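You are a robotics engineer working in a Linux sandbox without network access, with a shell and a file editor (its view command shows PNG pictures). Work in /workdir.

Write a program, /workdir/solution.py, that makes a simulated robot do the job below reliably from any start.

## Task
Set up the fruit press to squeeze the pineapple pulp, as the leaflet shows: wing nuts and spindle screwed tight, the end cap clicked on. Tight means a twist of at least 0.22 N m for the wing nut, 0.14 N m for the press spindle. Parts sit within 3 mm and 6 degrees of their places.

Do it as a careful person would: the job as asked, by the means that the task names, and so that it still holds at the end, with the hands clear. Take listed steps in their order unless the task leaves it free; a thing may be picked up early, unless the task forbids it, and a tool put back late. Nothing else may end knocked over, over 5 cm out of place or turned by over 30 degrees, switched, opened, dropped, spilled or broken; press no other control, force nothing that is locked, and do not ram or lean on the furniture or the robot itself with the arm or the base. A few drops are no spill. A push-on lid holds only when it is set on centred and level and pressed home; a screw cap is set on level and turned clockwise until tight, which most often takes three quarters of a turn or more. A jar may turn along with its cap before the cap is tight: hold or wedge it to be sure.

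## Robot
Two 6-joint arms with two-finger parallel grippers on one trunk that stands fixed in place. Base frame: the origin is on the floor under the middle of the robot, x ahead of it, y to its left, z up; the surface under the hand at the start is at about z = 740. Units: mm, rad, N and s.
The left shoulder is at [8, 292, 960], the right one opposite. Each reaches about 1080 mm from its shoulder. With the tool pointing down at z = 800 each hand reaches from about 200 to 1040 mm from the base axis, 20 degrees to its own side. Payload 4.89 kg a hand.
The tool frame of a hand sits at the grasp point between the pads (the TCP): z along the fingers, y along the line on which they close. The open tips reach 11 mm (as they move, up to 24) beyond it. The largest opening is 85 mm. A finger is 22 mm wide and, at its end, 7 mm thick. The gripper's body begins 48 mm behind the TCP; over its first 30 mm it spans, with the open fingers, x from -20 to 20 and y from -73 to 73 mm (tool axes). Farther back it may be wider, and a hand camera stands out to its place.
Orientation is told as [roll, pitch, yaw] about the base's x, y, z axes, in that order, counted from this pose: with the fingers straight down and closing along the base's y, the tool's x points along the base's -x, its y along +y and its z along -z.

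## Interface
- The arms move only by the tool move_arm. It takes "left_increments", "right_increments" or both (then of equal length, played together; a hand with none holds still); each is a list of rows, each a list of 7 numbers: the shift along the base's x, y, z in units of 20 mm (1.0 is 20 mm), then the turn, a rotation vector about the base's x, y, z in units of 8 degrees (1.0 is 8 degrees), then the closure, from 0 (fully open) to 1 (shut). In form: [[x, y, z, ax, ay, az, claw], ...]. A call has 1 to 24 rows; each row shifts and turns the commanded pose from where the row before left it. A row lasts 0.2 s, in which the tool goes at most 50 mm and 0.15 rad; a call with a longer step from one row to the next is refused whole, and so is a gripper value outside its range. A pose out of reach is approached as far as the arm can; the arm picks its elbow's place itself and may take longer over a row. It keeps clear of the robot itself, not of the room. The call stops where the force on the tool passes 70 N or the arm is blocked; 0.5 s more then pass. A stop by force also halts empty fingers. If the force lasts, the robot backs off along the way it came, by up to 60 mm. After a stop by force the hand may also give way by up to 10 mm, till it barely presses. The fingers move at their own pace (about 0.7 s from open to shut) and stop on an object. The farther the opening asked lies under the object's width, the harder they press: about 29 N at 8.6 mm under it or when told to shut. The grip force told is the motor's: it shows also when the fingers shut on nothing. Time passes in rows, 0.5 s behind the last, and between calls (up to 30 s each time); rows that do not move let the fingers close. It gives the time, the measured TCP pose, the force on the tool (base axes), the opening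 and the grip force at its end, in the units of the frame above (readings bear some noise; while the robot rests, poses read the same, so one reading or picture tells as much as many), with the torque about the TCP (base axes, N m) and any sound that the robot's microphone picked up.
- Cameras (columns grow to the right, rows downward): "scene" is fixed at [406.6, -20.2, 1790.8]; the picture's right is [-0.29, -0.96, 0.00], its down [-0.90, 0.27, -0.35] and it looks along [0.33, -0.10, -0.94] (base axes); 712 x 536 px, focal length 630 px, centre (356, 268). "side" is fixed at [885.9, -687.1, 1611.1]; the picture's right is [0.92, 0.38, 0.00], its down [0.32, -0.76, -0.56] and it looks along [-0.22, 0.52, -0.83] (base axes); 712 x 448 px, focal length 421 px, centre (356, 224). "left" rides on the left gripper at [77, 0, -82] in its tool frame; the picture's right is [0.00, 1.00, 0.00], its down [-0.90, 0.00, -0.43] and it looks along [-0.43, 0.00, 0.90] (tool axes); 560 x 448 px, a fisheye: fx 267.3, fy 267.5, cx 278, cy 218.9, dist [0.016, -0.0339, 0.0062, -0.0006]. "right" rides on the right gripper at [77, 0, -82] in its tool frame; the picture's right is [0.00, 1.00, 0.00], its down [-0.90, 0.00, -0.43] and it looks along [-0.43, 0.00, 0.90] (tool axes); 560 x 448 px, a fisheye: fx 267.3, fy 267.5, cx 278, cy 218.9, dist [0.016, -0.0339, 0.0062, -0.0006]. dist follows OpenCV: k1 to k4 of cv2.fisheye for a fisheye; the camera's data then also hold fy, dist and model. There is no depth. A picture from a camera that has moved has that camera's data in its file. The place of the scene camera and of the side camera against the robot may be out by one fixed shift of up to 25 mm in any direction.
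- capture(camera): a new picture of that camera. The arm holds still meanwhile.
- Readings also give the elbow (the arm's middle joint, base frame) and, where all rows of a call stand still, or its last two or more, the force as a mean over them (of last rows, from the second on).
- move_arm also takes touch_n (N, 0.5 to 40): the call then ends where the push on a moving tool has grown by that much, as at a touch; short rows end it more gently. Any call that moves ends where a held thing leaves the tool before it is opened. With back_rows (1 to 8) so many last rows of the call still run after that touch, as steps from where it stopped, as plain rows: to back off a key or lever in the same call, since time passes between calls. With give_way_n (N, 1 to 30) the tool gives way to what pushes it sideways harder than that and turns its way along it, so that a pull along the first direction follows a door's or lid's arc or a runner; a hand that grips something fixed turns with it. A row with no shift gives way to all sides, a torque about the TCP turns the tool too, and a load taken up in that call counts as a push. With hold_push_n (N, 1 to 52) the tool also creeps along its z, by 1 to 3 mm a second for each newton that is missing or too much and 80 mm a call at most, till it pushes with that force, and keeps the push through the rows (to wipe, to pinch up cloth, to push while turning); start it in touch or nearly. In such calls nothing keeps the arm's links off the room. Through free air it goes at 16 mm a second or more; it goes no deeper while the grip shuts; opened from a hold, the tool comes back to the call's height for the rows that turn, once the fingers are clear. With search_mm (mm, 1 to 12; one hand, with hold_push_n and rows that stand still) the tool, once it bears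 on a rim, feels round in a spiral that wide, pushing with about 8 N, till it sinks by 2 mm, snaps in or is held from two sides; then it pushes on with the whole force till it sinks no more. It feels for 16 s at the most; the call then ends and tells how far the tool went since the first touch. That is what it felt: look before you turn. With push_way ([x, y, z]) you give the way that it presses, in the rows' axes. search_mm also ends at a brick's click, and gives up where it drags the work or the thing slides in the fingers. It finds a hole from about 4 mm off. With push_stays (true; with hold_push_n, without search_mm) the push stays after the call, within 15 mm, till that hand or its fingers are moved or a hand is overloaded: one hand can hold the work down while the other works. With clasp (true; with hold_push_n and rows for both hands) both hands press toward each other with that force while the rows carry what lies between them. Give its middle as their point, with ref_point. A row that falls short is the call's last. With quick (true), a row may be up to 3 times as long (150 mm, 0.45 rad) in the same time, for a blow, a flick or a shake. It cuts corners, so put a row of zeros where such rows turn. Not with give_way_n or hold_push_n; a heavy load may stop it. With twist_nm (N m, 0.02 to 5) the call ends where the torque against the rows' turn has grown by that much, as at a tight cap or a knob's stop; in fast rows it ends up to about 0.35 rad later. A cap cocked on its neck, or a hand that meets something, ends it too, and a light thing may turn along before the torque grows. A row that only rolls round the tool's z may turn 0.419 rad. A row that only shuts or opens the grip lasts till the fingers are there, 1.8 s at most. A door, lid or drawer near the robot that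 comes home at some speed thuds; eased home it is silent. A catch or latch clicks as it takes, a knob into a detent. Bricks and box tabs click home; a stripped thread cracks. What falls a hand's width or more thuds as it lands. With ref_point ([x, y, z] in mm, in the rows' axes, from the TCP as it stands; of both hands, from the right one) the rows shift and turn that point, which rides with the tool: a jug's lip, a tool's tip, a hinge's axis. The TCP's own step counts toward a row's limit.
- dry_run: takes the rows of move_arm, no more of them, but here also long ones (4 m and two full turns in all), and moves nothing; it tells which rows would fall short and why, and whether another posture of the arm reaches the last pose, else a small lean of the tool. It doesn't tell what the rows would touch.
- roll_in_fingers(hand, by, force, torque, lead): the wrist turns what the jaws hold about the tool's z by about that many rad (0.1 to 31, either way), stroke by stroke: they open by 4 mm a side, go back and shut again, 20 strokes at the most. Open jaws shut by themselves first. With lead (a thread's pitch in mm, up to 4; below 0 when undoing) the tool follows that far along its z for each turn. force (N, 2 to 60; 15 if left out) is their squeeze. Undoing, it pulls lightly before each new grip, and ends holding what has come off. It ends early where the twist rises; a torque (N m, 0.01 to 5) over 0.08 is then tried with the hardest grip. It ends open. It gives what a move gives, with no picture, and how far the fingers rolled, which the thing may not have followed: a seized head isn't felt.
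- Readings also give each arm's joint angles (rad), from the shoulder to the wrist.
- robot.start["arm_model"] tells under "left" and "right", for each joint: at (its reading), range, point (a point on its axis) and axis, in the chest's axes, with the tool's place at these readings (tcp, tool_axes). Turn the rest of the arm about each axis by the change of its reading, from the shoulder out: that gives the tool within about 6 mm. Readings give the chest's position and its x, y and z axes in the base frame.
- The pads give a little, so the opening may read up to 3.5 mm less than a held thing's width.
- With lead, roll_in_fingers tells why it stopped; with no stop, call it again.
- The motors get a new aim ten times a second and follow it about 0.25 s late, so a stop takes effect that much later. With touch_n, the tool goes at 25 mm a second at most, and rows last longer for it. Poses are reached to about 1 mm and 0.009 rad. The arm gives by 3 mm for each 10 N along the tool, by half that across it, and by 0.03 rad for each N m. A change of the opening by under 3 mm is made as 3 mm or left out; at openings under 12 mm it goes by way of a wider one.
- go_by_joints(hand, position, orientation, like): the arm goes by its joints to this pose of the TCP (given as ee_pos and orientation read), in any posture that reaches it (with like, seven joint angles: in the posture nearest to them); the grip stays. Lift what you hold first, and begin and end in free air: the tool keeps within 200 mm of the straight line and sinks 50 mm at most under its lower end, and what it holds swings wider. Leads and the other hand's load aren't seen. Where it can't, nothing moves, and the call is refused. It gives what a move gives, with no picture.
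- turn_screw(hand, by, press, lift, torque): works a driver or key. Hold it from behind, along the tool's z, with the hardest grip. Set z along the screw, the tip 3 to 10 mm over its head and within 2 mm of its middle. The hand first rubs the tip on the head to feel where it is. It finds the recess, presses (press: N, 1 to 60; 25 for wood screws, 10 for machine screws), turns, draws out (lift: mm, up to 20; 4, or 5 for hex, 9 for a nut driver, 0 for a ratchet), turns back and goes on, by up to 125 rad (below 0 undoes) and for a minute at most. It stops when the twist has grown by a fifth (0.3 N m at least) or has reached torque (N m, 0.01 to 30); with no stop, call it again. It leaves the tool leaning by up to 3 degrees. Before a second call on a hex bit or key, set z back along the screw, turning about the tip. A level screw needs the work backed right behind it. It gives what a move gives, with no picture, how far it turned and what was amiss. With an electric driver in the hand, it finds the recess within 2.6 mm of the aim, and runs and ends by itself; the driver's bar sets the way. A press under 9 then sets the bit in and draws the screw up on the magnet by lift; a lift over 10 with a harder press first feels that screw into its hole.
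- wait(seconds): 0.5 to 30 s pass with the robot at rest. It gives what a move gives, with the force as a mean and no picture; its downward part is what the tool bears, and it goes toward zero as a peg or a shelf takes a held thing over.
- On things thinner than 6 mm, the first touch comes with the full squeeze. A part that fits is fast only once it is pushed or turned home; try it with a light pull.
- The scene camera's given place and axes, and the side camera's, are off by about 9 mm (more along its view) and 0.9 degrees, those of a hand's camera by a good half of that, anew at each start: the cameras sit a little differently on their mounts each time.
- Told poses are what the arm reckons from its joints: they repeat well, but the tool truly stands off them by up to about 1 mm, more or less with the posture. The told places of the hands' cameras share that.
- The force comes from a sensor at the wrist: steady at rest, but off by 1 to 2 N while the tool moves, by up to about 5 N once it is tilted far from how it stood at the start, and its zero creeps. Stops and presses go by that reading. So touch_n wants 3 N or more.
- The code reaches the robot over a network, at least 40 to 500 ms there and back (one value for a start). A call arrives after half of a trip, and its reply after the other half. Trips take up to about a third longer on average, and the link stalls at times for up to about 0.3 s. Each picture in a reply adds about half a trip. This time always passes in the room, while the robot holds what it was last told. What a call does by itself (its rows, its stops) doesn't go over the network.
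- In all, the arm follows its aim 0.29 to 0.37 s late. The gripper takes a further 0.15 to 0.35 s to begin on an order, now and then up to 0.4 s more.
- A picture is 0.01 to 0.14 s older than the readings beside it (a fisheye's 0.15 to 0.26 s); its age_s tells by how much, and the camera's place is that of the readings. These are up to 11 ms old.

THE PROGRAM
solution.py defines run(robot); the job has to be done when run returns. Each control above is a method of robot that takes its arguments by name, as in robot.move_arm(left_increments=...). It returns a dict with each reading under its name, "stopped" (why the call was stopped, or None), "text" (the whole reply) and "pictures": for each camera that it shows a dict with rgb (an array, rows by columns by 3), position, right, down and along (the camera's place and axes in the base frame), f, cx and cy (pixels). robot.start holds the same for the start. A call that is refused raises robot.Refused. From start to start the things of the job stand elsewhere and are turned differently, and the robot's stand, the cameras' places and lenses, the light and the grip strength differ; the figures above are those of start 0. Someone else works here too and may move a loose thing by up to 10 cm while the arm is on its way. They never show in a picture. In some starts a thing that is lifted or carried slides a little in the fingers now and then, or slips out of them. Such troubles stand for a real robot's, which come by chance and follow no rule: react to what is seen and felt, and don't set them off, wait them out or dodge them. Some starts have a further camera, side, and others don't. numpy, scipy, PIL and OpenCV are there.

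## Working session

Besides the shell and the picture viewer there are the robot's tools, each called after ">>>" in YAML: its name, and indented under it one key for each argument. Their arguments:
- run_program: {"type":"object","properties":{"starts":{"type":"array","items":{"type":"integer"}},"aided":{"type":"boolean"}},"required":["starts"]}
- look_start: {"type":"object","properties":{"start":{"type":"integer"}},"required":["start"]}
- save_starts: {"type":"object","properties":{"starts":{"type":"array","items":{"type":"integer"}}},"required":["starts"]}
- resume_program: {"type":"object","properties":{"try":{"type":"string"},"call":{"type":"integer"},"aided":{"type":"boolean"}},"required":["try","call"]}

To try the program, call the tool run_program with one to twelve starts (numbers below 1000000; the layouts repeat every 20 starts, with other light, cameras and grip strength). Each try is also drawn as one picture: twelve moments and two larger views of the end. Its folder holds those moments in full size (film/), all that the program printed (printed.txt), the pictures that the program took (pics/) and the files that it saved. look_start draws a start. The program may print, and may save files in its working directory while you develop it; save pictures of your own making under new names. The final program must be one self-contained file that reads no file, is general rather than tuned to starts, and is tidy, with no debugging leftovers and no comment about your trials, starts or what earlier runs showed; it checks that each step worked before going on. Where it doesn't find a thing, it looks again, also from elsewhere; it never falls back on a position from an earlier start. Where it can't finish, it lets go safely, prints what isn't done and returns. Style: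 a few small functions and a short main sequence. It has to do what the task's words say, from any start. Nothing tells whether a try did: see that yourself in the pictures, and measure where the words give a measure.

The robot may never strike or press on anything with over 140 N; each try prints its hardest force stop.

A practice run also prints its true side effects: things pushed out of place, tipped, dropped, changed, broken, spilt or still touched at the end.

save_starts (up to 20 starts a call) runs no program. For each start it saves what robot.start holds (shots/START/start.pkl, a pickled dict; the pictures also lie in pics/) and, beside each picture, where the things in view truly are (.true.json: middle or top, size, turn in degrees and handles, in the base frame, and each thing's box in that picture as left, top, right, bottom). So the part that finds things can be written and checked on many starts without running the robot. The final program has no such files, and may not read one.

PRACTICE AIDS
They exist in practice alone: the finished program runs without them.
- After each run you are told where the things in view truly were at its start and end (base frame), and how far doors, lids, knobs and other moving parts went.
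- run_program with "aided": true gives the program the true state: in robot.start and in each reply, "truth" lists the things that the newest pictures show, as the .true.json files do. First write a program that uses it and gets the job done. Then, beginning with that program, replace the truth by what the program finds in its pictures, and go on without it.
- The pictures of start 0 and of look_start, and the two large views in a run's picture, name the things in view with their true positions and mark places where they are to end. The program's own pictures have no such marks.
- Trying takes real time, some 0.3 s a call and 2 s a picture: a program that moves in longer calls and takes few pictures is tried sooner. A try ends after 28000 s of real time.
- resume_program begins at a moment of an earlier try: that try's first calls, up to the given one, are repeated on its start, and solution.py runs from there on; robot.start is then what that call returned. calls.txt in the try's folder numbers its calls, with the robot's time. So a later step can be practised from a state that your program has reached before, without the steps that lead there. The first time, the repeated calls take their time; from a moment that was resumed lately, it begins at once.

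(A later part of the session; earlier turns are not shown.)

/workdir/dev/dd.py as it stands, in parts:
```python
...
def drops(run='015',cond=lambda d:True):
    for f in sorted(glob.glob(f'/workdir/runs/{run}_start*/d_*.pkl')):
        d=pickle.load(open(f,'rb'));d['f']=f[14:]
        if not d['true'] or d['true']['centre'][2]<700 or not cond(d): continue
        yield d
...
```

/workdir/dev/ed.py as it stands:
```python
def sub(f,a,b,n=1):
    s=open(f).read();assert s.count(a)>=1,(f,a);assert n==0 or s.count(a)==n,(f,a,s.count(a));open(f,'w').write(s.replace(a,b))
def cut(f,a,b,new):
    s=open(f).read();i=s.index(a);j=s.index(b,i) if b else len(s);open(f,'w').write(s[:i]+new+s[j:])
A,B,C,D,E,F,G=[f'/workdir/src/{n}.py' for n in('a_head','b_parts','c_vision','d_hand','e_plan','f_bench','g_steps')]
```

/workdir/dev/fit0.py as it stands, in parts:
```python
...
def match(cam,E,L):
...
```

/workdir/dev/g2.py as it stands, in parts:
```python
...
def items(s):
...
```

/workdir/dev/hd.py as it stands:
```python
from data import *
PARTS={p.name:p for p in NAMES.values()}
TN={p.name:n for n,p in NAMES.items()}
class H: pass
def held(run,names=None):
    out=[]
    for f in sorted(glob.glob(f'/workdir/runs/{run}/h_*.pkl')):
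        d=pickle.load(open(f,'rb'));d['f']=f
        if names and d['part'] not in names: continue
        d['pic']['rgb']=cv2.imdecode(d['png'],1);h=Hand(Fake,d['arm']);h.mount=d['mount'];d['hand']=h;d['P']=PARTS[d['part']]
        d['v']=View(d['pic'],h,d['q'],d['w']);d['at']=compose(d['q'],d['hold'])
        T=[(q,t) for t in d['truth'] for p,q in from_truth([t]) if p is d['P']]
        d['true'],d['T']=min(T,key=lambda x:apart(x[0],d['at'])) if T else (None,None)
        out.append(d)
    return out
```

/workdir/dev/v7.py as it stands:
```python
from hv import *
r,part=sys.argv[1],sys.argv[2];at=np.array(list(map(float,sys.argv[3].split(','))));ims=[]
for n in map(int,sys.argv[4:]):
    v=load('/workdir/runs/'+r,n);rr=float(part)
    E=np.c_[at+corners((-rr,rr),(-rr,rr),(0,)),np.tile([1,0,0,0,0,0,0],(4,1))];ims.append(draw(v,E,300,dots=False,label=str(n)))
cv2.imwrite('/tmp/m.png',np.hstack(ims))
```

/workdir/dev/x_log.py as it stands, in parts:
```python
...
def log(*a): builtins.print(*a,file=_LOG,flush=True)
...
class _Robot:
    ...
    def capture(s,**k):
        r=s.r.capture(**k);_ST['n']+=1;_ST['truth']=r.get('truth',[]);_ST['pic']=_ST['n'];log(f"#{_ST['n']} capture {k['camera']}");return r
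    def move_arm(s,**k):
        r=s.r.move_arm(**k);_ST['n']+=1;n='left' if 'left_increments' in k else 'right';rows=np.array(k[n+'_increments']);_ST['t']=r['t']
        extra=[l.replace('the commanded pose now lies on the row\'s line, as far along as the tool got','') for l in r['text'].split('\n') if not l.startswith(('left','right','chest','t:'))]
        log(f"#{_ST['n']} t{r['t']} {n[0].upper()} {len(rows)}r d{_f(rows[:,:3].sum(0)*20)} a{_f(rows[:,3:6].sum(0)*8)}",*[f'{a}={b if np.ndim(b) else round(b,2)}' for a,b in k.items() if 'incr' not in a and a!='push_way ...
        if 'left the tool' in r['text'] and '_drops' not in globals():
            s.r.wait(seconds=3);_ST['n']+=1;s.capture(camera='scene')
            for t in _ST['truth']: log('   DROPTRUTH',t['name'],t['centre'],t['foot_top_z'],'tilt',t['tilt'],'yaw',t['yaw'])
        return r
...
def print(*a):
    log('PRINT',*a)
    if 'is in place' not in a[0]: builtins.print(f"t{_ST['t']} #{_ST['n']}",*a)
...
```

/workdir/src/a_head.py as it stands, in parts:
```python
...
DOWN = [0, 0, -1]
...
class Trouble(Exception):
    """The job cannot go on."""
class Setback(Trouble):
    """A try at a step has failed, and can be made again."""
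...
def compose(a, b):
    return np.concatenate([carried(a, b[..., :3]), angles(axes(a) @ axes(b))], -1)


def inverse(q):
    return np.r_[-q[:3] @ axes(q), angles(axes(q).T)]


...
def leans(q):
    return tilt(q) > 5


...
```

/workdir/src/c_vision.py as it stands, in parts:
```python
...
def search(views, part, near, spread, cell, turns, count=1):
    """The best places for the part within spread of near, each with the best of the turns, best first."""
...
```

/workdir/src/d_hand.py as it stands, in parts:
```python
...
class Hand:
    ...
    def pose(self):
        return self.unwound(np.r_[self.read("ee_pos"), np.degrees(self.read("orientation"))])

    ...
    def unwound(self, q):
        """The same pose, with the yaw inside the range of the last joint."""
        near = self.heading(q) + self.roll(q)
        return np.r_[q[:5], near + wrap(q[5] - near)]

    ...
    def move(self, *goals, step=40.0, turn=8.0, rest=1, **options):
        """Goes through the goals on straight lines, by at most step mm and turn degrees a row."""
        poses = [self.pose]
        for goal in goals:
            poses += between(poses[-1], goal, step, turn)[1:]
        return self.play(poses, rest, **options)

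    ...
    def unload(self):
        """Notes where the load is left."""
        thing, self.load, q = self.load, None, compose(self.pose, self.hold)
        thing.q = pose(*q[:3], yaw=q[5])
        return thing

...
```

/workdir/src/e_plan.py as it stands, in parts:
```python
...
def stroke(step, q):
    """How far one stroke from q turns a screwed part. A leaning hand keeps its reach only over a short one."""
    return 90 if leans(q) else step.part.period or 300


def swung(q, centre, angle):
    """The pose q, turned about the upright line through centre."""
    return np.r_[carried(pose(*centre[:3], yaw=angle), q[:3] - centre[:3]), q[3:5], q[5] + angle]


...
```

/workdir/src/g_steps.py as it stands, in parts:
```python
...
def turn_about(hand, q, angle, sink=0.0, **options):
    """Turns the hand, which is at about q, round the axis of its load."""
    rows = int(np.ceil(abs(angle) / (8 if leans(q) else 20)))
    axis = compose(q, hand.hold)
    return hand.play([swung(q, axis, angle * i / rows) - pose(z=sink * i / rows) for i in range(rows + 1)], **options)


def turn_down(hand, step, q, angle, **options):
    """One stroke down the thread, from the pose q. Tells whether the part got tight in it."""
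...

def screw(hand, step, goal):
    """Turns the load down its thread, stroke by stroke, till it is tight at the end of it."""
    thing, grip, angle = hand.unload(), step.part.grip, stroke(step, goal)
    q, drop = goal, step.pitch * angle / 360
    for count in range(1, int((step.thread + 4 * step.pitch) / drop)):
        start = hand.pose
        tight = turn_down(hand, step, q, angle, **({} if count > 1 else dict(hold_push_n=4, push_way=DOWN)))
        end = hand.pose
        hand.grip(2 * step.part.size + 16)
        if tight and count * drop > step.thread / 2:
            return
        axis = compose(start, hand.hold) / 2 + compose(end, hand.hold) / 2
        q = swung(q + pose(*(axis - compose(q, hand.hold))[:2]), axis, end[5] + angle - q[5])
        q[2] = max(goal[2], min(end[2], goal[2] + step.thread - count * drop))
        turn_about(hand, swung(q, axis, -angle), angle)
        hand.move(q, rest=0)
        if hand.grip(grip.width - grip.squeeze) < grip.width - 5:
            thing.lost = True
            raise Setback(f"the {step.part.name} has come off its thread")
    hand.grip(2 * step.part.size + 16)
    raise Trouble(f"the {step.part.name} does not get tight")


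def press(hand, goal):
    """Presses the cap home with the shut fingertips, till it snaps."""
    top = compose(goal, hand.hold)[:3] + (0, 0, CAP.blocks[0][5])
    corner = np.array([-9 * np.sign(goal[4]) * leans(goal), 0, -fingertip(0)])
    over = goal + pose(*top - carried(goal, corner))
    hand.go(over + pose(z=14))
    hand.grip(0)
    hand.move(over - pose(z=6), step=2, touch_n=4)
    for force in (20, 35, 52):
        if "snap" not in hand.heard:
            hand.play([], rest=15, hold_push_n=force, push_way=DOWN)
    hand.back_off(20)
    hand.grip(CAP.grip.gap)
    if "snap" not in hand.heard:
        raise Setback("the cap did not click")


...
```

```bash
cd /workdir/dev && python3 v7.py 019_start58 26 650,-398,757 207 216 221 225 && cp /tmp/m.png /tmp/m1.png; grep -B7 'PRINT Setback' ../runs/019_start49/log.txt | cut -c1-250 | sed 's/-0\.0\b/0/g;s/\b0\.0\b/0/g;s/ d\[0 0 0\]//;s/ a\[0 0 0\]//' | grep -v capture; grep -E 'candidates|^== wing|hold wing' ../runs/019_start76/log.txt ../runs/019_start49/log.txt | cut -d: -f2- | cut -c1-130 | tail -32
```

```text
#338 t827.4 R 8r d[0.2 0 -34.5] a[-0.2 -0.1 0.2] touch_n=6 -> [621.3 -449.7 775.2][0.2 0.2 -7.1] F[-0.2 0.4 0.2] M[-0.08 -0.02 0.02] w34.5 g0.2
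#339 t829.6 R 1r -> [621.2 -449.7 775.3][0.2 -0.3 -7.1] F[-0.2 0.5 0.1] M[-0.11 -0.03 0.02] w18.0 g30.2
   hold wing nut share 0.62 stay 0.62 [0.5 0 -27.3 0 0 0]  at[621.8 -449.7 748.0 0.2 -0.3 -7.1] 
#341 t832.6 R 5r d[0.6 -0.1 45.1] a[-0.1 0.3 0.2] -> [622.4 -450.1 820.9][-0.3 0.2 -7.0] F[0.1 0.5 -0.7] M[-0.09 0.02 0.01] w18.0 g29.8
#342 t836.2 R 20r d[143.7 283.9 219.1] a[0.3 0.1 109.8] -> [731.3 -234.7 908.2][0 0.1 76.1] F[0.2 0.5 0.1] M[-0.09 0.03 0.00] w6.4 g0.2 stopped in row 13 (right hand): the held thing left the tool; the commanded pose is now the measured one
PRINT Setback: the wing nut has slipped out of the fingers.
   hold wing nut share 0.71 stay 0.71 [-0.3 0.0 -27.9 0.0 0.0 0.0]  at[821.9 131.8 996.0 0.0 0.0 79.7] 
== wing nut at [611 -324 748 0 0 3]: right grasp[-2.9 0.0 27.7 0.0 -8.0 0.0] yaw 65
   hold wing nut share 0.46 stay 0.43 [-0.9 0.0 -28.2 -0.0 8.0 0.0]  at[611.4 -324.5 748.0 0.1 -0.1 3.2] 
   candidates wing nut spread 140 20s 1.04/0.61[612 -331 758]t0 1.00/0.57[612 -330 750]t0 0.99/0.62[612 -331 759]t2 0.99/0.62[612 
   candidates wing nut spread 22 10s 1.12/0.65[612 -331 758]t0 1.07/0.68[612 -331 759]t0 1.05/0.68[612 -331 759]t0 1.04/0.69[612 -
== wing nut at [612 -331 748 0 0 3]: right grasp[-2.9 0.0 27.7 0.0 -8.0 0.0] yaw 65
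   hold wing nut share 0.55 stay 0.53 [-1.0 0.0 -27.7 -0.0 8.0 0.0]  at[612.1 -331.4 748.0 0.2 0.2 2.5] 
   candidates wing nut spread 140 12s 1.05/0.69[613 -333 756]t2 1.04/0.68[613 -333 755]t3 1.01/0.60[612 -333 758]t0 0.95/0.63[613 
   candidates wing nut spread 22 10s 1.10/0.66[612 -333 758]t0 1.03/0.69[612 -333 759]t1 1.03/0.68[612 -333 759]t1 1.03/0.68[612 -
== wing nut at [612 -333 748 0 0 6]: right grasp[-2.9 0.0 27.7 0.0 -8.0 0.0] yaw 65
   hold wing nut share 0.58 stay 0.54 [-1.1 0.0 -28.1 -0.0 8.0 0.0]  at[612.2 -333.0 748.0 0.0 -0.0 6.1] 
   candidates wing nut spread 140 17s 1.00/0.68[659 -260 751]t6 0.93/0.65[659 -259 753]t6 0.89/0.59[659 -260 749]t18 0.88/0.53[659
   candidates wing nut spread 22 15s 1.12/0.69[658 -259 750]t0 1.03/0.69[659 -260 751]t1 1.03/0.69[658 -259 751]t1 1.01/0.70[658 -
== wing nut at [658 -259 740 0 0 39]: right grasp[8.8 -0.0 28.7 0.0 -22.0 180.0] yaw 245
   hold wing nut share 0.65 stay 0.60 [-2.8 0.0 -29.2 -0.0 -22.0 180.0]  at[657.7 -258.4 740.0 0.1 0.2 40.0] 
   hold wing nut share 0.37 stay 0.39 [-2.8 0.0 -29.2 -0.0 -22.0 180.0]  at[806.2 -1.9 1011.5 -0.1 -0.2 -115.4] 
   hold wing nut share 0.41 stay 0.41 [-2.8 0.0 -29.2 -0.0 -22.0 180.0]  at[888.3 -41.3 1011.7 -0.1 -0.3 -115.4] 
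   hold wing nut share 0.41 stay 0.40 [-2.8 0.0 -29.2 -0.0 -22.0 180.0]  at[837.6 -46.5 996.1 -0.1 0.2 -115.4] 
== wing nut at [628 -400 748 0 0 -6]: right grasp[-8.8 0.0 28.7 0.0 -22.0 0.0] yaw 58
   hold wing nut share 0.54 stay 0.53 [-2.4 0.0 -29.4 -0.0 22.0 0.0]  at[626.9 -400.8 748.0 -0.3 -0.2 -4.9] 
   hold wing nut share 0.56 stay 0.55 [-2.4 0.0 -29.4 -0.0 22.0 0.0]  at[847.4 34.1 1012.3 -0.2 -0.0 57.3] 
   hold wing nut share 0.57 stay 0.56 [-2.4 0.0 -29.4 -0.0 22.0 0.0]  at[917.2 -16.0 1011.3 0.1 0.3 57.9] 
   hold wing nut share 0.64 stay 0.60 [-2.4 0.0 -29.4 -0.0 22.0 0.0]  at[869.4 -13.5 996.9 -0.2 -0.0 57.9] 
== wing nut at [623 -450 748 0 0 -6]: right grasp[0.0 0.0 27.4 0.0 0.0 0.0] yaw 103
   hold wing nut share 0.62 stay 0.62 [0.5 0.0 -27.3 0.0 0.0 0.0]  at[621.8 -449.7 748.0 0.2 -0.3 -7.1] 
   candidates wing nut spread 140 38s 0.94/0.65[727 -248 750]t0 0.90/0.67[727 -249 753]t19 0.90/0.66[727 -248 749]t4 0.89/0.66[727
   candidates wing nut spread 22 8s 1.09/0.68[727 -248 750]t0 0.98/0.67[727 -248 750]t1 0.98/0.67[727 -248 750]t1 0.98/0.68[727 -2
== wing nut at [727 -248 740 0 0 -88]: right grasp[0.0 0.0 27.4 0.0 0.0 180.0] yaw -77
   hold wing nut share 0.65 stay 0.65 [-0.1 0.0 -28.1 0.0 0.0 -180.0]  at[727.0 -248.5 740.0 0.1 -0.1 -87.9] 
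   hold wing nut share 0.44 stay 0.44 [-0.1 0.0 -28.1 0.0 0.0 -180.0]  at[765.9 -165.7 1012.3 -0.1 -0.1 -77.2] 
   hold wing nut share 0.39 stay 0.38 [-0.1 0.0 -28.1 0.0 0.0 -180.0]  at[854.3 -145.8 1011.1 -0.1 -0.1 -77.2] 
   hold wing nut share 0.40 stay 0.40 [-0.1 0.0 -28.1 0.0 0.0 -180.0]  at[816.6 -185.9 996.3 0.4 -0.2 -77.1] 
```

View /tmp/m1.png

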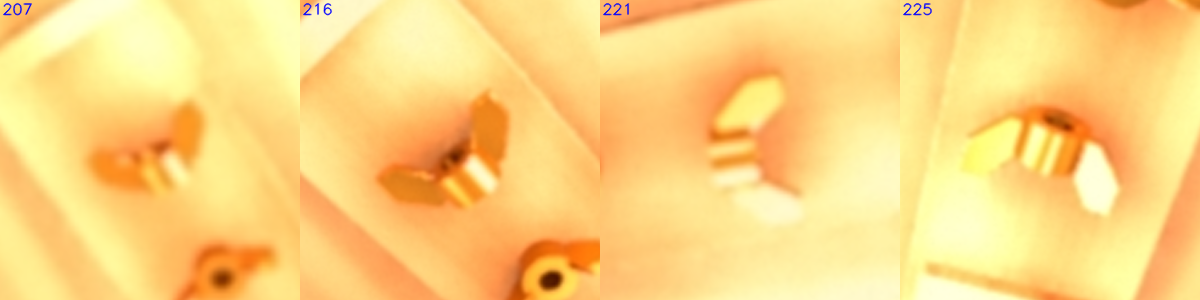

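```bash
cd /workdir && cat > dev/sl2.py <<'E'
import re,glob,sys
for run in sys.argv[1:]:
  for f in sorted(glob.glob(f'/workdir/runs/{run}_start*/log.txt')):
    o=[];part='';t=0
    for l in open(f):
        if m:=re.match(r'#\d+ t(\S+)',l): t=float(m[1])
        if m:=re.match(r'== (.*?) at',l): part=m[1][:5]
        if m:=re.match(r'   hold .* change \[(.*?)\]',l):
            d=list(map(float,m[1].split()))
            if part!='pan' or max(abs(d[0]),abs(d[2]))>3.5: o.append(f'{part}({d[0]:.0f},{d[2]:.0f})')
        if 'left the tool' in l: m=re.search(r'-> \[(.*?)\]',l);o.append(f'{part.upper()}!z{float(m[1].split()[2]):.0f}')
    if o: print(f.split('/')[3],' '.join(o))
E
python3 dev/sl2.py 014 016 017 018 019
```

```text
014_start10 (0,0) (0,0) (0,0) (0,0) (-1,0) (-0,-1) (-0,-0) (-0,0) (0,0) (0,0) (0,0) (0,0) (0,0) (0,0) (0,0) (0,0) (0,0) (0,0) (0,0) (0,0) (0,0) (0,0) (0,0) (0,0) (0,0) (0,0) (0,0) (0,0) (0,0) (0,0) (0,0) (0,0) (0,0) (0,0) (0,0) (0,0) (0,0) (0,0) (0,0) (0,0) (0,0) (0,0) (0,0) (0,0) (0,0) (0,0) (0,0) (0,0) (0,0) (0,0) (0,0) (0,0)
014_start11 (0,0) (0,0) (0,0) (0,0) (0,-0) !z814 (-0,0) (1,-2) (-1,1) (0,0) (0,0) (0,0) (0,0) (0,0) (0,0) (0,0) (0,0) (0,0) (0,0) (0,0) (0,0) (0,0) (0,0) (0,0) (0,0) (0,0) (0,0) (0,0) (0,0) (0,0) (0,0) (0,0) (0,0) (0,0) (0,0) (0,0) (0,0) (0,0) (0,0) (0,0) (0,0) (0,0) (0,0) (0,0) (0,0) (0,0) (0,0) (0,0) (0,0) (0,0) (0,0) (0,0) (0,0) (0,0)
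014_start12 (0,0) (0,0) (0,0) (0,0) (-1,-0) (0,-1) (-0,0) (0,-1) (0,0) (0,0) (0,0) (0,0) (0,0) (0,0) (0,0) (0,0) (0,0) (0,0) (0,0) (0,0) (0,0) (0,0) (0,0) (0,0) (0,0) (0,0) (0,0) (0,0) (0,0) (0,0) (0,0) (0,0) (0,0) (0,0) (0,0) (0,0) (0,0) (0,0) (0,0) (0,0) (0,0) (0,0) (0,0) (0,0) (0,0) (0,0) (0,0) (0,0) (0,0) (0,0) (0,0) (0,0)
014_start13 (0,0) (0,0) (0,0) (0,0) (1,1) (-0,-1) (-0,-0) (-0,-0) (0,0) (0,0) (0,0) (0,0) (0,0) (0,0) (0,0) (0,0) (0,0) (0,0) (0,0) (0,0) (0,0) (0,0) (0,0) (0,0) (0,0) (0,0) (0,0) (0,0) (0,0) (0,0) (0,0) (0,0) (0,0) !z1040 (0,0) (0,0) (0,0) (0,0) (0,0) (0,0) (0,0) (0,0) (0,0) (0,0) (0,0) (0,0) (0,0) (0,0) (0,0) (0,0) (0,0) (0,0) (0,0) (0,0)
014_start14 (0,0) (0,0) (0,0) (0,0) (-1,-0) (-0,-0) (-1,4) (0,-1) (-0,0) (-0,3) (0,-1) (0,0) (-0,1) (0,-3)
014_start16 (0,0) (0,0) (0,0) (0,0) (-0,1) (-0,-1) (0,-0) (0,-0) (0,0) (0,0) (0,0) (0,0) (0,0) (0,0) (0,0) (0,0) (0,0) (0,0) (0,0) (0,0) (0,0) (0,0) (0,0) (0,0) (0,0) (0,0) (0,0) (0,0) (0,0) (0,0) (0,0) (0,0) (0,0) (0,0) (0,0) (0,0) (0,0) (0,0) (0,0) (0,0) (0,0) (0,0) (0,0) (0,0) (0,0) (0,0) (0,0) (0,0) (0,0) (0,0) (0,0) (0,0)
014_start2 (0,0) (0,0) (0,0) (0,0) (-1,-0) (0,-0) (-0,-0) (0,-0) (0,0) (0,0) (0,0) (0,0) (0,0) (0,0) (0,0) (0,0) (0,0) (0,0) (0,0) (0,0) (0,0) (0,0) (0,0) (0,0) (0,0) (0,0) (0,0) (0,0) (0,0) (0,0) (0,0) (0,0) (0,0) (0,0) (0,0) (0,0) (0,0) (0,0) (0,0) (0,0) (0,0) (0,0) (0,0) (0,0) (0,0) (0,0) (0,0) (0,0) (0,0) (0,0) (0,0) (0,0)
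014_start4 (0,0) (0,0) (0,0) (0,0) (-1,-4) (-0,-1) (-0,4) (-0,-0) (0,0) (0,0) (0,0) (0,0)
014_start6 (0,0) (0,0) (0,0) (0,0) (-1,1) !z942 (-0,1) (-0,-2) (0,0) (0,-0) (0,0) (0,0) (0,0) (0,0) (0,0) (0,0) (0,0) (0,0) (0,0) (0,0) (0,0) (0,0) (0,0) (0,0) (0,0) (0,0) (0,0) (0,0) (0,0) (0,0) (0,0) (0,0) (0,0) (0,0) (0,0) (0,0) (0,0) (0,0) (0,0) (0,0) (0,0) (0,0) (0,0) (0,0) (0,0) (0,0) (0,0) (0,0) (0,0) (0,0) (0,0) (0,0) (0,0) (0,0)
014_start7 (0,0) (0,0) (0,0) (0,0) (0,0) (0,-2) (-0,0) (0,-0) (0,0) (0,0) (0,0) (0,0) (0,0) (0,0) (0,0) (0,0) (0,0) (0,0) (0,0) (0,0) (0,0) (0,0) (0,0) (0,0) (0,0) (0,0) (0,0) (0,0) (0,0) (0,0) (0,0) (0,0) (0,0) (0,0) (0,0) (0,0) (0,0) (0,0) (0,0) (0,0) (0,0) (0,0) (0,0) (0,0) (0,0) (0,0) (0,0) (0,0) (0,0) (0,0) (0,0) (0,0)
014_start9 (0,0) (0,0) (0,0) (0,0) (-1,-1) (0,0) (0,0) (-0,0)
016_start22 pisto(-0,-6) washe(-2,4) wing (0,-3)
016_start25 wheel(-1,-3)
016_start27 spind(1,-6) WHEEL!z950
016_start28 WHEEL!z1038
016_start29 glass(0,3) pulp(-4,-0) WASHE!z805
017_start32 WHEEL!z926
017_start35 SLEEV!z854
017_start37 CROSS!z913
018_start48 pan(-0,-12) SLEEV!z875
018_start49 pulp(6,2) WING !z992
018_start50 PAN!z820 washe(-1,-2)
018_start54 glass(0,-13)
019_start49 WING !z908 spind(-1,-4)
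019_start58 WING !z890
019_start59 spind(-1,-4)
019_start60 PAN!z820
019_start62 spind(0,-2)
019_start63 WING !z1003 WING !z1002 WING !z1002
019_start76 WING !z820 WING !z813 WING !z820 WING !z995 WING !z995 WING !z990
```

```bash
cd /workdir && grep -n -E '^ *28[3-9]' runs/019_start76/calls.txt | cut -c1-140; cat > solution.py <<'E'
import numpy as np,cv2
def run(robot):
    claw=1-6/85;ims=[]
    for i,dz in enumerate([0,3,3,3,6,10,10,10,20,20]):
        r=robot.move_arm(right_increments=[[0,0,dz/20,0,0,0,claw]])
        c=robot.capture(camera='right');T=[t for t in c['truth'] if t['name']=='wing nut' and t['centre'][0]<700]
        print(r['right_ee_pos'][2],r['right_opening'],r['right_finger_force'],(r['stopped'] or '')[-70:-45],[(t['centre'],t['tilt'],t['yaw']) for t in T])
        ims.append(cv2.resize(c['pictures']['right']['rgb'][215:335,218:338,::-1],(240,240),interpolation=cv2.INTER_CUBIC))
    cv2.imwrite('lift.png',np.vstack([np.hstack(ims[:5]),np.hstack(ims[5:])]))
E
```

```text
283:283 655.2 s capture
284:284 657.0 s move_arm
285:285 659.6 s move_arm
286:286 661.3 s move_arm
287:287 661.7 s capture
288:288 663.9 s move_arm
289:289 667.8 s wait
```

>>> resume_program:
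  try: "019_start76"
  call: 287
  aided: true

```text
start 76: the program ran to its end; ended at 680 s after 20 calls; force stops 0; side effects: press nut1 is still touched; picture: runs/020_start76/film.png
truly, at the start (base frame, mm): press frame middle [796.0, 40.0, 858.0], turned -85.0 degrees; juice glass middle [608.0, 140.0, 765.0], turned 171.0 degrees; juice pan middle [841.0, 253.0, 753.0], turned 88.0 degrees; perforated sleeve middle [918.0, 396.0, 775.0], turned 6.0 degrees; pineapple pulp bundle middle [661.0, 285.0, 763.0], turned -91.0 degrees; wooden piston middle [643.0, 410.0, 763.0], turned -33.0 degrees; crossbar middle [747.0, -257.0, 752.0], turned -100.0 degrees; thick washer middle [603.0, -169.0, 758.0], turned -87.0 degrees; thick washer middle [605.0, -219.0, 758.0], turned -87.0 degrees; hand wheel middle [862.0, -395.0, 748.0], turned -82.0 degrees; wing nut middle [608.0, -274.0, 758.0], turned 3.0 degrees; wing nut middle [611.0, -324.0, 758.0], turned 3.0 degrees; press spindle middle [878.0, -248.0, 801.0], turned -99.0 degrees; end cap middle [614.0, -371.0, 757.0], turned -87.0 degrees; parts board middle [608.0, -269.0, 748.0], turned -87.0 degrees; spindle block middle [878.0, -248.0, 762.0], turned -99.0 degrees
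truly, at the end (base frame, mm): press frame middle [796.0, 41.0, 858.0], turned -85.0 degrees; juice glass middle [726.0, 35.0, 771.0], turned -169.0 degrees; juice pan middle [814.0, 42.0, 823.0], turned -85.0 degrees; perforated sleeve middle [830.0, 44.0, 849.0], turned -19.0 degrees; pineapple pulp bundle middle [830.0, 43.0, 832.0], turned -106.0 degrees; wooden piston middle [829.0, 43.0, 873.0], turned -58.0 degrees; crossbar middle [829.0, 43.0, 952.0], turned -85.0 degrees; thick washer middle [822.0, 133.0, 960.0], turned -84.0 degrees; thick washer middle [836.0, -47.0, 960.0], turned -71.0 degrees; hand wheel middle [862.0, -395.0, 748.0], turned -82.0 degrees; wing nut middle [822.0, 133.0, 973.0], turned 58.0 degrees; wing nut middle [611.0, -324.0, 834.0], turned 3.0 degrees; press spindle middle [878.0, -248.0, 801.0], turned -99.0 degrees; end cap middle [614.0, -371.0, 757.0], turned -87.0 degrees; parts board middle [608.0, -269.0, 748.0], turned -87.0 degrees; spindle block middle [878.0, -248.0, 762.0], turned -99.0 degrees
776.1 18.0 23.5  [([611.0, -324.0, 759.0], 1, 3.0)]
779.1 18.0 0.4  [([611.0, -324.0, 759.0], 0, 3.0)]
782.0 18.0 0.1  [([611.0, -324.0, 758.0], 0, 3.0)]
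783.8 4.0 3.0 e held thing left the too [([611.0, -324.0, 759.0], 0, 3.0)]
789.6 4.0 3.4  [([612.0, -324.0, 764.0], 0, 3.0)]
799.3 4.0 3.8  [([611.0, -324.0, 774.0], 0, 3.0)]
809.6 4.0 3.0  [([611.0, -324.0, 784.0], 0, 3.0)]
819.3 4.0 3.0  [([611.0, -324.0, 794.0], 0, 3.0)]
839.4 4.0 3.4  [([611.0, -324.0, 814.0], 0, 3.0)]
859.3 4.0 3.1  [([611.0, -324.0, 834.0], 0, 3.0)]
```

```bash
cd /workdir; cat > solution.py <<'E'
import numpy as np,cv2
def run(robot):
    def mv(rows,w,**k):
        r=robot.move_arm(right_increments=[[x/20,y/20,z/20,0,0,0,1-w/85] for x,y,z in rows],**k)
        c=robot.capture(camera='right');T=[t for t in c['truth'] if t['name']=='wing nut' and t['centre'][0]<700]
        print(r['right_ee_pos'][2],r['right_opening'],r['right_finger_force'],r['right_ft_force'][2],(r['stopped'] or '')[-70:-45],[(t['centre'][2],t['tilt']) for t in T])
        return r
    mv([(0,0,-1.5)]*2+[(0,0,0)],34)
    mv([(0,0,0)],6)
    mv([(0,0,11.25)]*4,6)
    mv([(0,0,0)]*3,6)
    mv([(10,17,0)]*12,6)
    mv([(0,0,0)]*3,6)
    mv([(-10,-17,0)]*12,6)
E
```

```text
(no output)
```

>>> resume_program:
  try: "019_start76"
  call: 285
  aided: true

```text
start 76: the program ran to its end; ended at 679 s after 14 calls; force stops 0; side effects: none; picture: runs/021_start76/film.png
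truly, at the start (base frame, mm): press frame middle [796.0, 40.0, 858.0], turned -85.0 degrees; juice glass middle [608.0, 140.0, 765.0], turned 171.0 degrees; juice pan middle [841.0, 253.0, 753.0], turned 88.0 degrees; perforated sleeve middle [918.0, 396.0, 775.0], turned 6.0 degrees; pineapple pulp bundle middle [661.0, 285.0, 763.0], turned -91.0 degrees; wooden piston middle [643.0, 410.0, 763.0], turned -33.0 degrees; crossbar middle [747.0, -257.0, 752.0], turned -100.0 degrees; thick washer middle [603.0, -169.0, 758.0], turned -87.0 degrees; thick washer middle [605.0, -219.0, 758.0], turned -87.0 degrees; hand wheel middle [862.0, -395.0, 748.0], turned -82.0 degrees; wing nut middle [608.0, -274.0, 758.0], turned 3.0 degrees; wing nut middle [611.0, -324.0, 758.0], turned 3.0 degrees; press spindle middle [878.0, -248.0, 801.0], turned -99.0 degrees; end cap middle [614.0, -371.0, 757.0], turned -87.0 degrees; parts board middle [608.0, -269.0, 748.0], turned -87.0 degrees; spindle block middle [878.0, -248.0, 762.0], turned -99.0 degrees
truly, at the end (base frame, mm): press frame middle [796.0, 41.0, 858.0], turned -85.0 degrees; juice glass middle [726.0, 35.0, 771.0], turned -169.0 degrees; juice pan middle [814.0, 42.0, 823.0], turned -85.0 degrees; perforated sleeve middle [830.0, 44.0, 849.0], turned -19.0 degrees; pineapple pulp bundle middle [830.0, 43.0, 832.0], turned -106.0 degrees; wooden piston middle [829.0, 43.0, 873.0], turned -58.0 degrees; crossbar middle [829.0, 43.0, 952.0], turned -85.0 degrees; thick washer middle [822.0, 133.0, 960.0], turned -84.0 degrees; thick washer middle [836.0, -47.0, 960.0], turned -71.0 degrees; hand wheel middle [862.0, -395.0, 748.0], turned -82.0 degrees; wing nut middle [822.0, 133.0, 973.0], turned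 58.0 degrees; wing nut middle [611.0, -325.0, 758.0], turned 9.0 degrees; press spindle middle [878.0, -248.0, 801.0], turned -99.0 degrees; end cap middle [613.0, -365.0, 757.0], turned -87.0 degrees; parts board middle [608.0, -263.0, 748.0], turned -87.0 degrees; spindle block middle [878.0, -248.0, 762.0], turned -99.0 degrees
772.8 34.1 0.1 0.2  [(758.0, 0)]
773.3 18.0 23.4 1.8  [(758.0, 0)]
817.5 5.9 0.1 -0.5 e held thing left the too [(758.0, 0)]
817.5 5.9 0.1 -0.5  [(758.0, 0)]
817.2 5.9 0.1 -0.3  [(758.0, 0)]
817.3 5.9 0.0 0.0  [(758.0, 0)]
817.9 5.9 0.1 0.1  [(758.0, 0)]
```

```bash
cd /workdir/dev && python3 - <<'E'
from ed import *
cut(G,'def screw(','def press(','''def screw(hand, step, goal, on_part):
    """Turns the load down its thread, stroke by stroke, till it is tight at the end of it."""
    thing, grip, angle = hand.unload(), step.part.grip, stroke(step, goal)
    q, seat, left = goal, compose(goal, hand.hold), step.thread
    for count in range(int((step.thread / step.pitch + 4) * 360 / angle)):
        start = hand.pose
        tight = turn_down(hand, step, q, angle, **({} if count else dict(hold_push_n=4, push_way=DOWN)))
        end = hand.pose
        hand.grip(2 * step.part.size + 16)
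        left = max(0, left - step.pitch * (start[5] - end[5]) / 360)
        if tight and left < step.thread / 2:
            return
        back = start[5] - end[5] if tight else angle
        x, y, z = compose(start, hand.hold)[:3] / 2 + compose(end, hand.hold)[:3] / 2
        axis = pose(x, y, np.clip(z, seat[2], seat[2] + left), yaw=end[5] + back - on_part[5])
        q, hand.hold = hand.unwound(compose(axis, on_part)), inverse(on_part)
        turn_about(hand, swung(q, axis, -back), back)
        hand.move(q, rest=0)
        if hand.grip(grip.width - grip.squeeze) < grip.width - 5:
            thing.lost = True
            raise Setback(f"the {step.part.name} has come off its thread")
    hand.grip(2 * step.part.size + 16)
    raise Trouble(f"the {step.part.name} does not get tight")


''')
sub(G,'screw(hand, step, goal)\n        hand.back','screw(hand, step, goal, on_part)\n        hand.back')
sub(G,'rows = int(np.ceil(abs(angle) / (8 if leans(q) else 20)))','rows = max(1, int(np.ceil(abs(angle) / (8 if leans(q) else 20))))')
E
cat dd.py; python3 - <<'E'
from dd import *
import collections
D=collections.defaultdict(list)
for d in drops(cond=lambda d:True): D[d['part']].append((d['true']['tilt'],round(d['true']['centre'][2]-740),round(d['at'][2]-740)))
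for k,v in D.items(): print(k,sorted(v))
E
```

```text
from hd import *
def drops(run='015',cond=lambda d:True):
    for f in sorted(glob.glob(f'/workdir/runs/{run}_start*/d_*.pkl')):
        d=pickle.load(open(f,'rb'));d['f']=f[14:]
        if not d['true'] or d['true']['centre'][2]<700 or not cond(d): continue
        yield d
def dviews(d,tag):
    out=[];things=[(PARTS.get(n) or {'saucer':SAUCER,'block':BLOCK}[n],q) for n,q,_ in d['things']]
    for o in d['views']:
        if o['tag']!=tag: continue
        h=Hand(Fake,o['arm']);h.mount=o['mount'];o['pic']['rgb']=cv2.imdecode(o['png'],1);v=View(o['pic'],h,o['q'],o['w']);v.blocks=obstacles(things);out.append(v)
    d['T']=things
    return out
if __name__=='__main__':
    ims=[]
    for d in drops(cond=lambda d:d['true']['tilt']>8):
        V=dviews(d,'close') or dviews(d,'around');c=np.array(d['true']['centre']);r=max(d['true']['size'])/2+6
        E=np.c_[c+corners((-r,r),(-r,r),(0,))*.85,np.tile([1,0,0,0,0,0,0],(4,1))]
        ims.append(draw(V[0],E,200,dots=False,label=f"{d['f'][9:-4]} t{d['true']['tilt']}"))
    print(len(ims));ims+=[ims[0]*0]*(-len(ims)%7)
    cv2.imwrite('/tmp/m.png',np.vstack([np.hstack(ims[i:i+7]) for i in range(0,len(ims),7)]))
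pan [(0, 13, 159), (0, 13, 216), (0, 13, 244), (0, 13, 244), (0, 13, 272), (0, 13, 300), (0, 13, 300), (5, 20, 300)]
pulp [(0, 23, 158), (0, 23, 215), (0, 23, 301), (11, 22, 300), (94, 29, 300), (180, 18, 272), (180, 18, 300), (180, 23, 299)]
sleeve [(0, 35, 174), (28, 50, 300), (71, 48, 174), (89, 40, 275), (90, 40, 225), (90, 40, 300), (90, 40, 300), (166, 43, 275)]
piston [(0, 23, 195), (0, 23, 221), (0, 23, 221), (0, 23, 247), (0, 23, 274), (0, 23, 274), (0, 23, 299), (0, 23, 300)]
crossbar [(0, 12, 154), (0, 12, 154), (0, 12, 183), (0, 12, 242), (0, 12, 300), (0, 12, 301), (90, 86, 300), (173, 13, 242)]
washer [(0, 2, 299), (0, 10, 245), (0, 10, 300), (0, 10, 300), (0, 18, 162), (0, 18, 189), (0, 18, 190), (0, 18, 217), (0, 18, 218), (0, 18, 272), (0, 18, 273), (0, 18, 300), (0, 18, 300), (0, 18, 300), (0, 18, 300), (28, 8, 300)]
wing nut [(0, 10, 300), (0, 10, 300), (0, 18, 160), (0, 18, 188), (0, 18, 188), (0, 18, 216), (0, 18, 272), (0, 18, 272), (0, 18, 300), (0, 18, 301), (43, 14, 300), (90, 17, 300), (125, 8, 300), (125, 16, 300), (125, 16, 300), (127, 15, 272)]
spindle [(0, 61, 238), (0, 61, 279), (0, 61, 299), (0, 101, 300), (4, 61, 301), (5, 61, 279), (82, 13, 300), (82, 83, 300)]
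wheel [(0, 8, 215), (0, 8, 244), (0, 8, 300), (0, 8, 300), (0, 8, 300), (0, 8, 300), (0, 8, 300), (180, 8, 300)]
cap [(0, 17, 189), (0, 17, 189), (0, 17, 273), (0, 17, 300), (0, 17, 300), (0, 79, 300)]
glass [(0, 25, 192), (0, 25, 300), (0, 25, 300), (86, 25, 165)]
```

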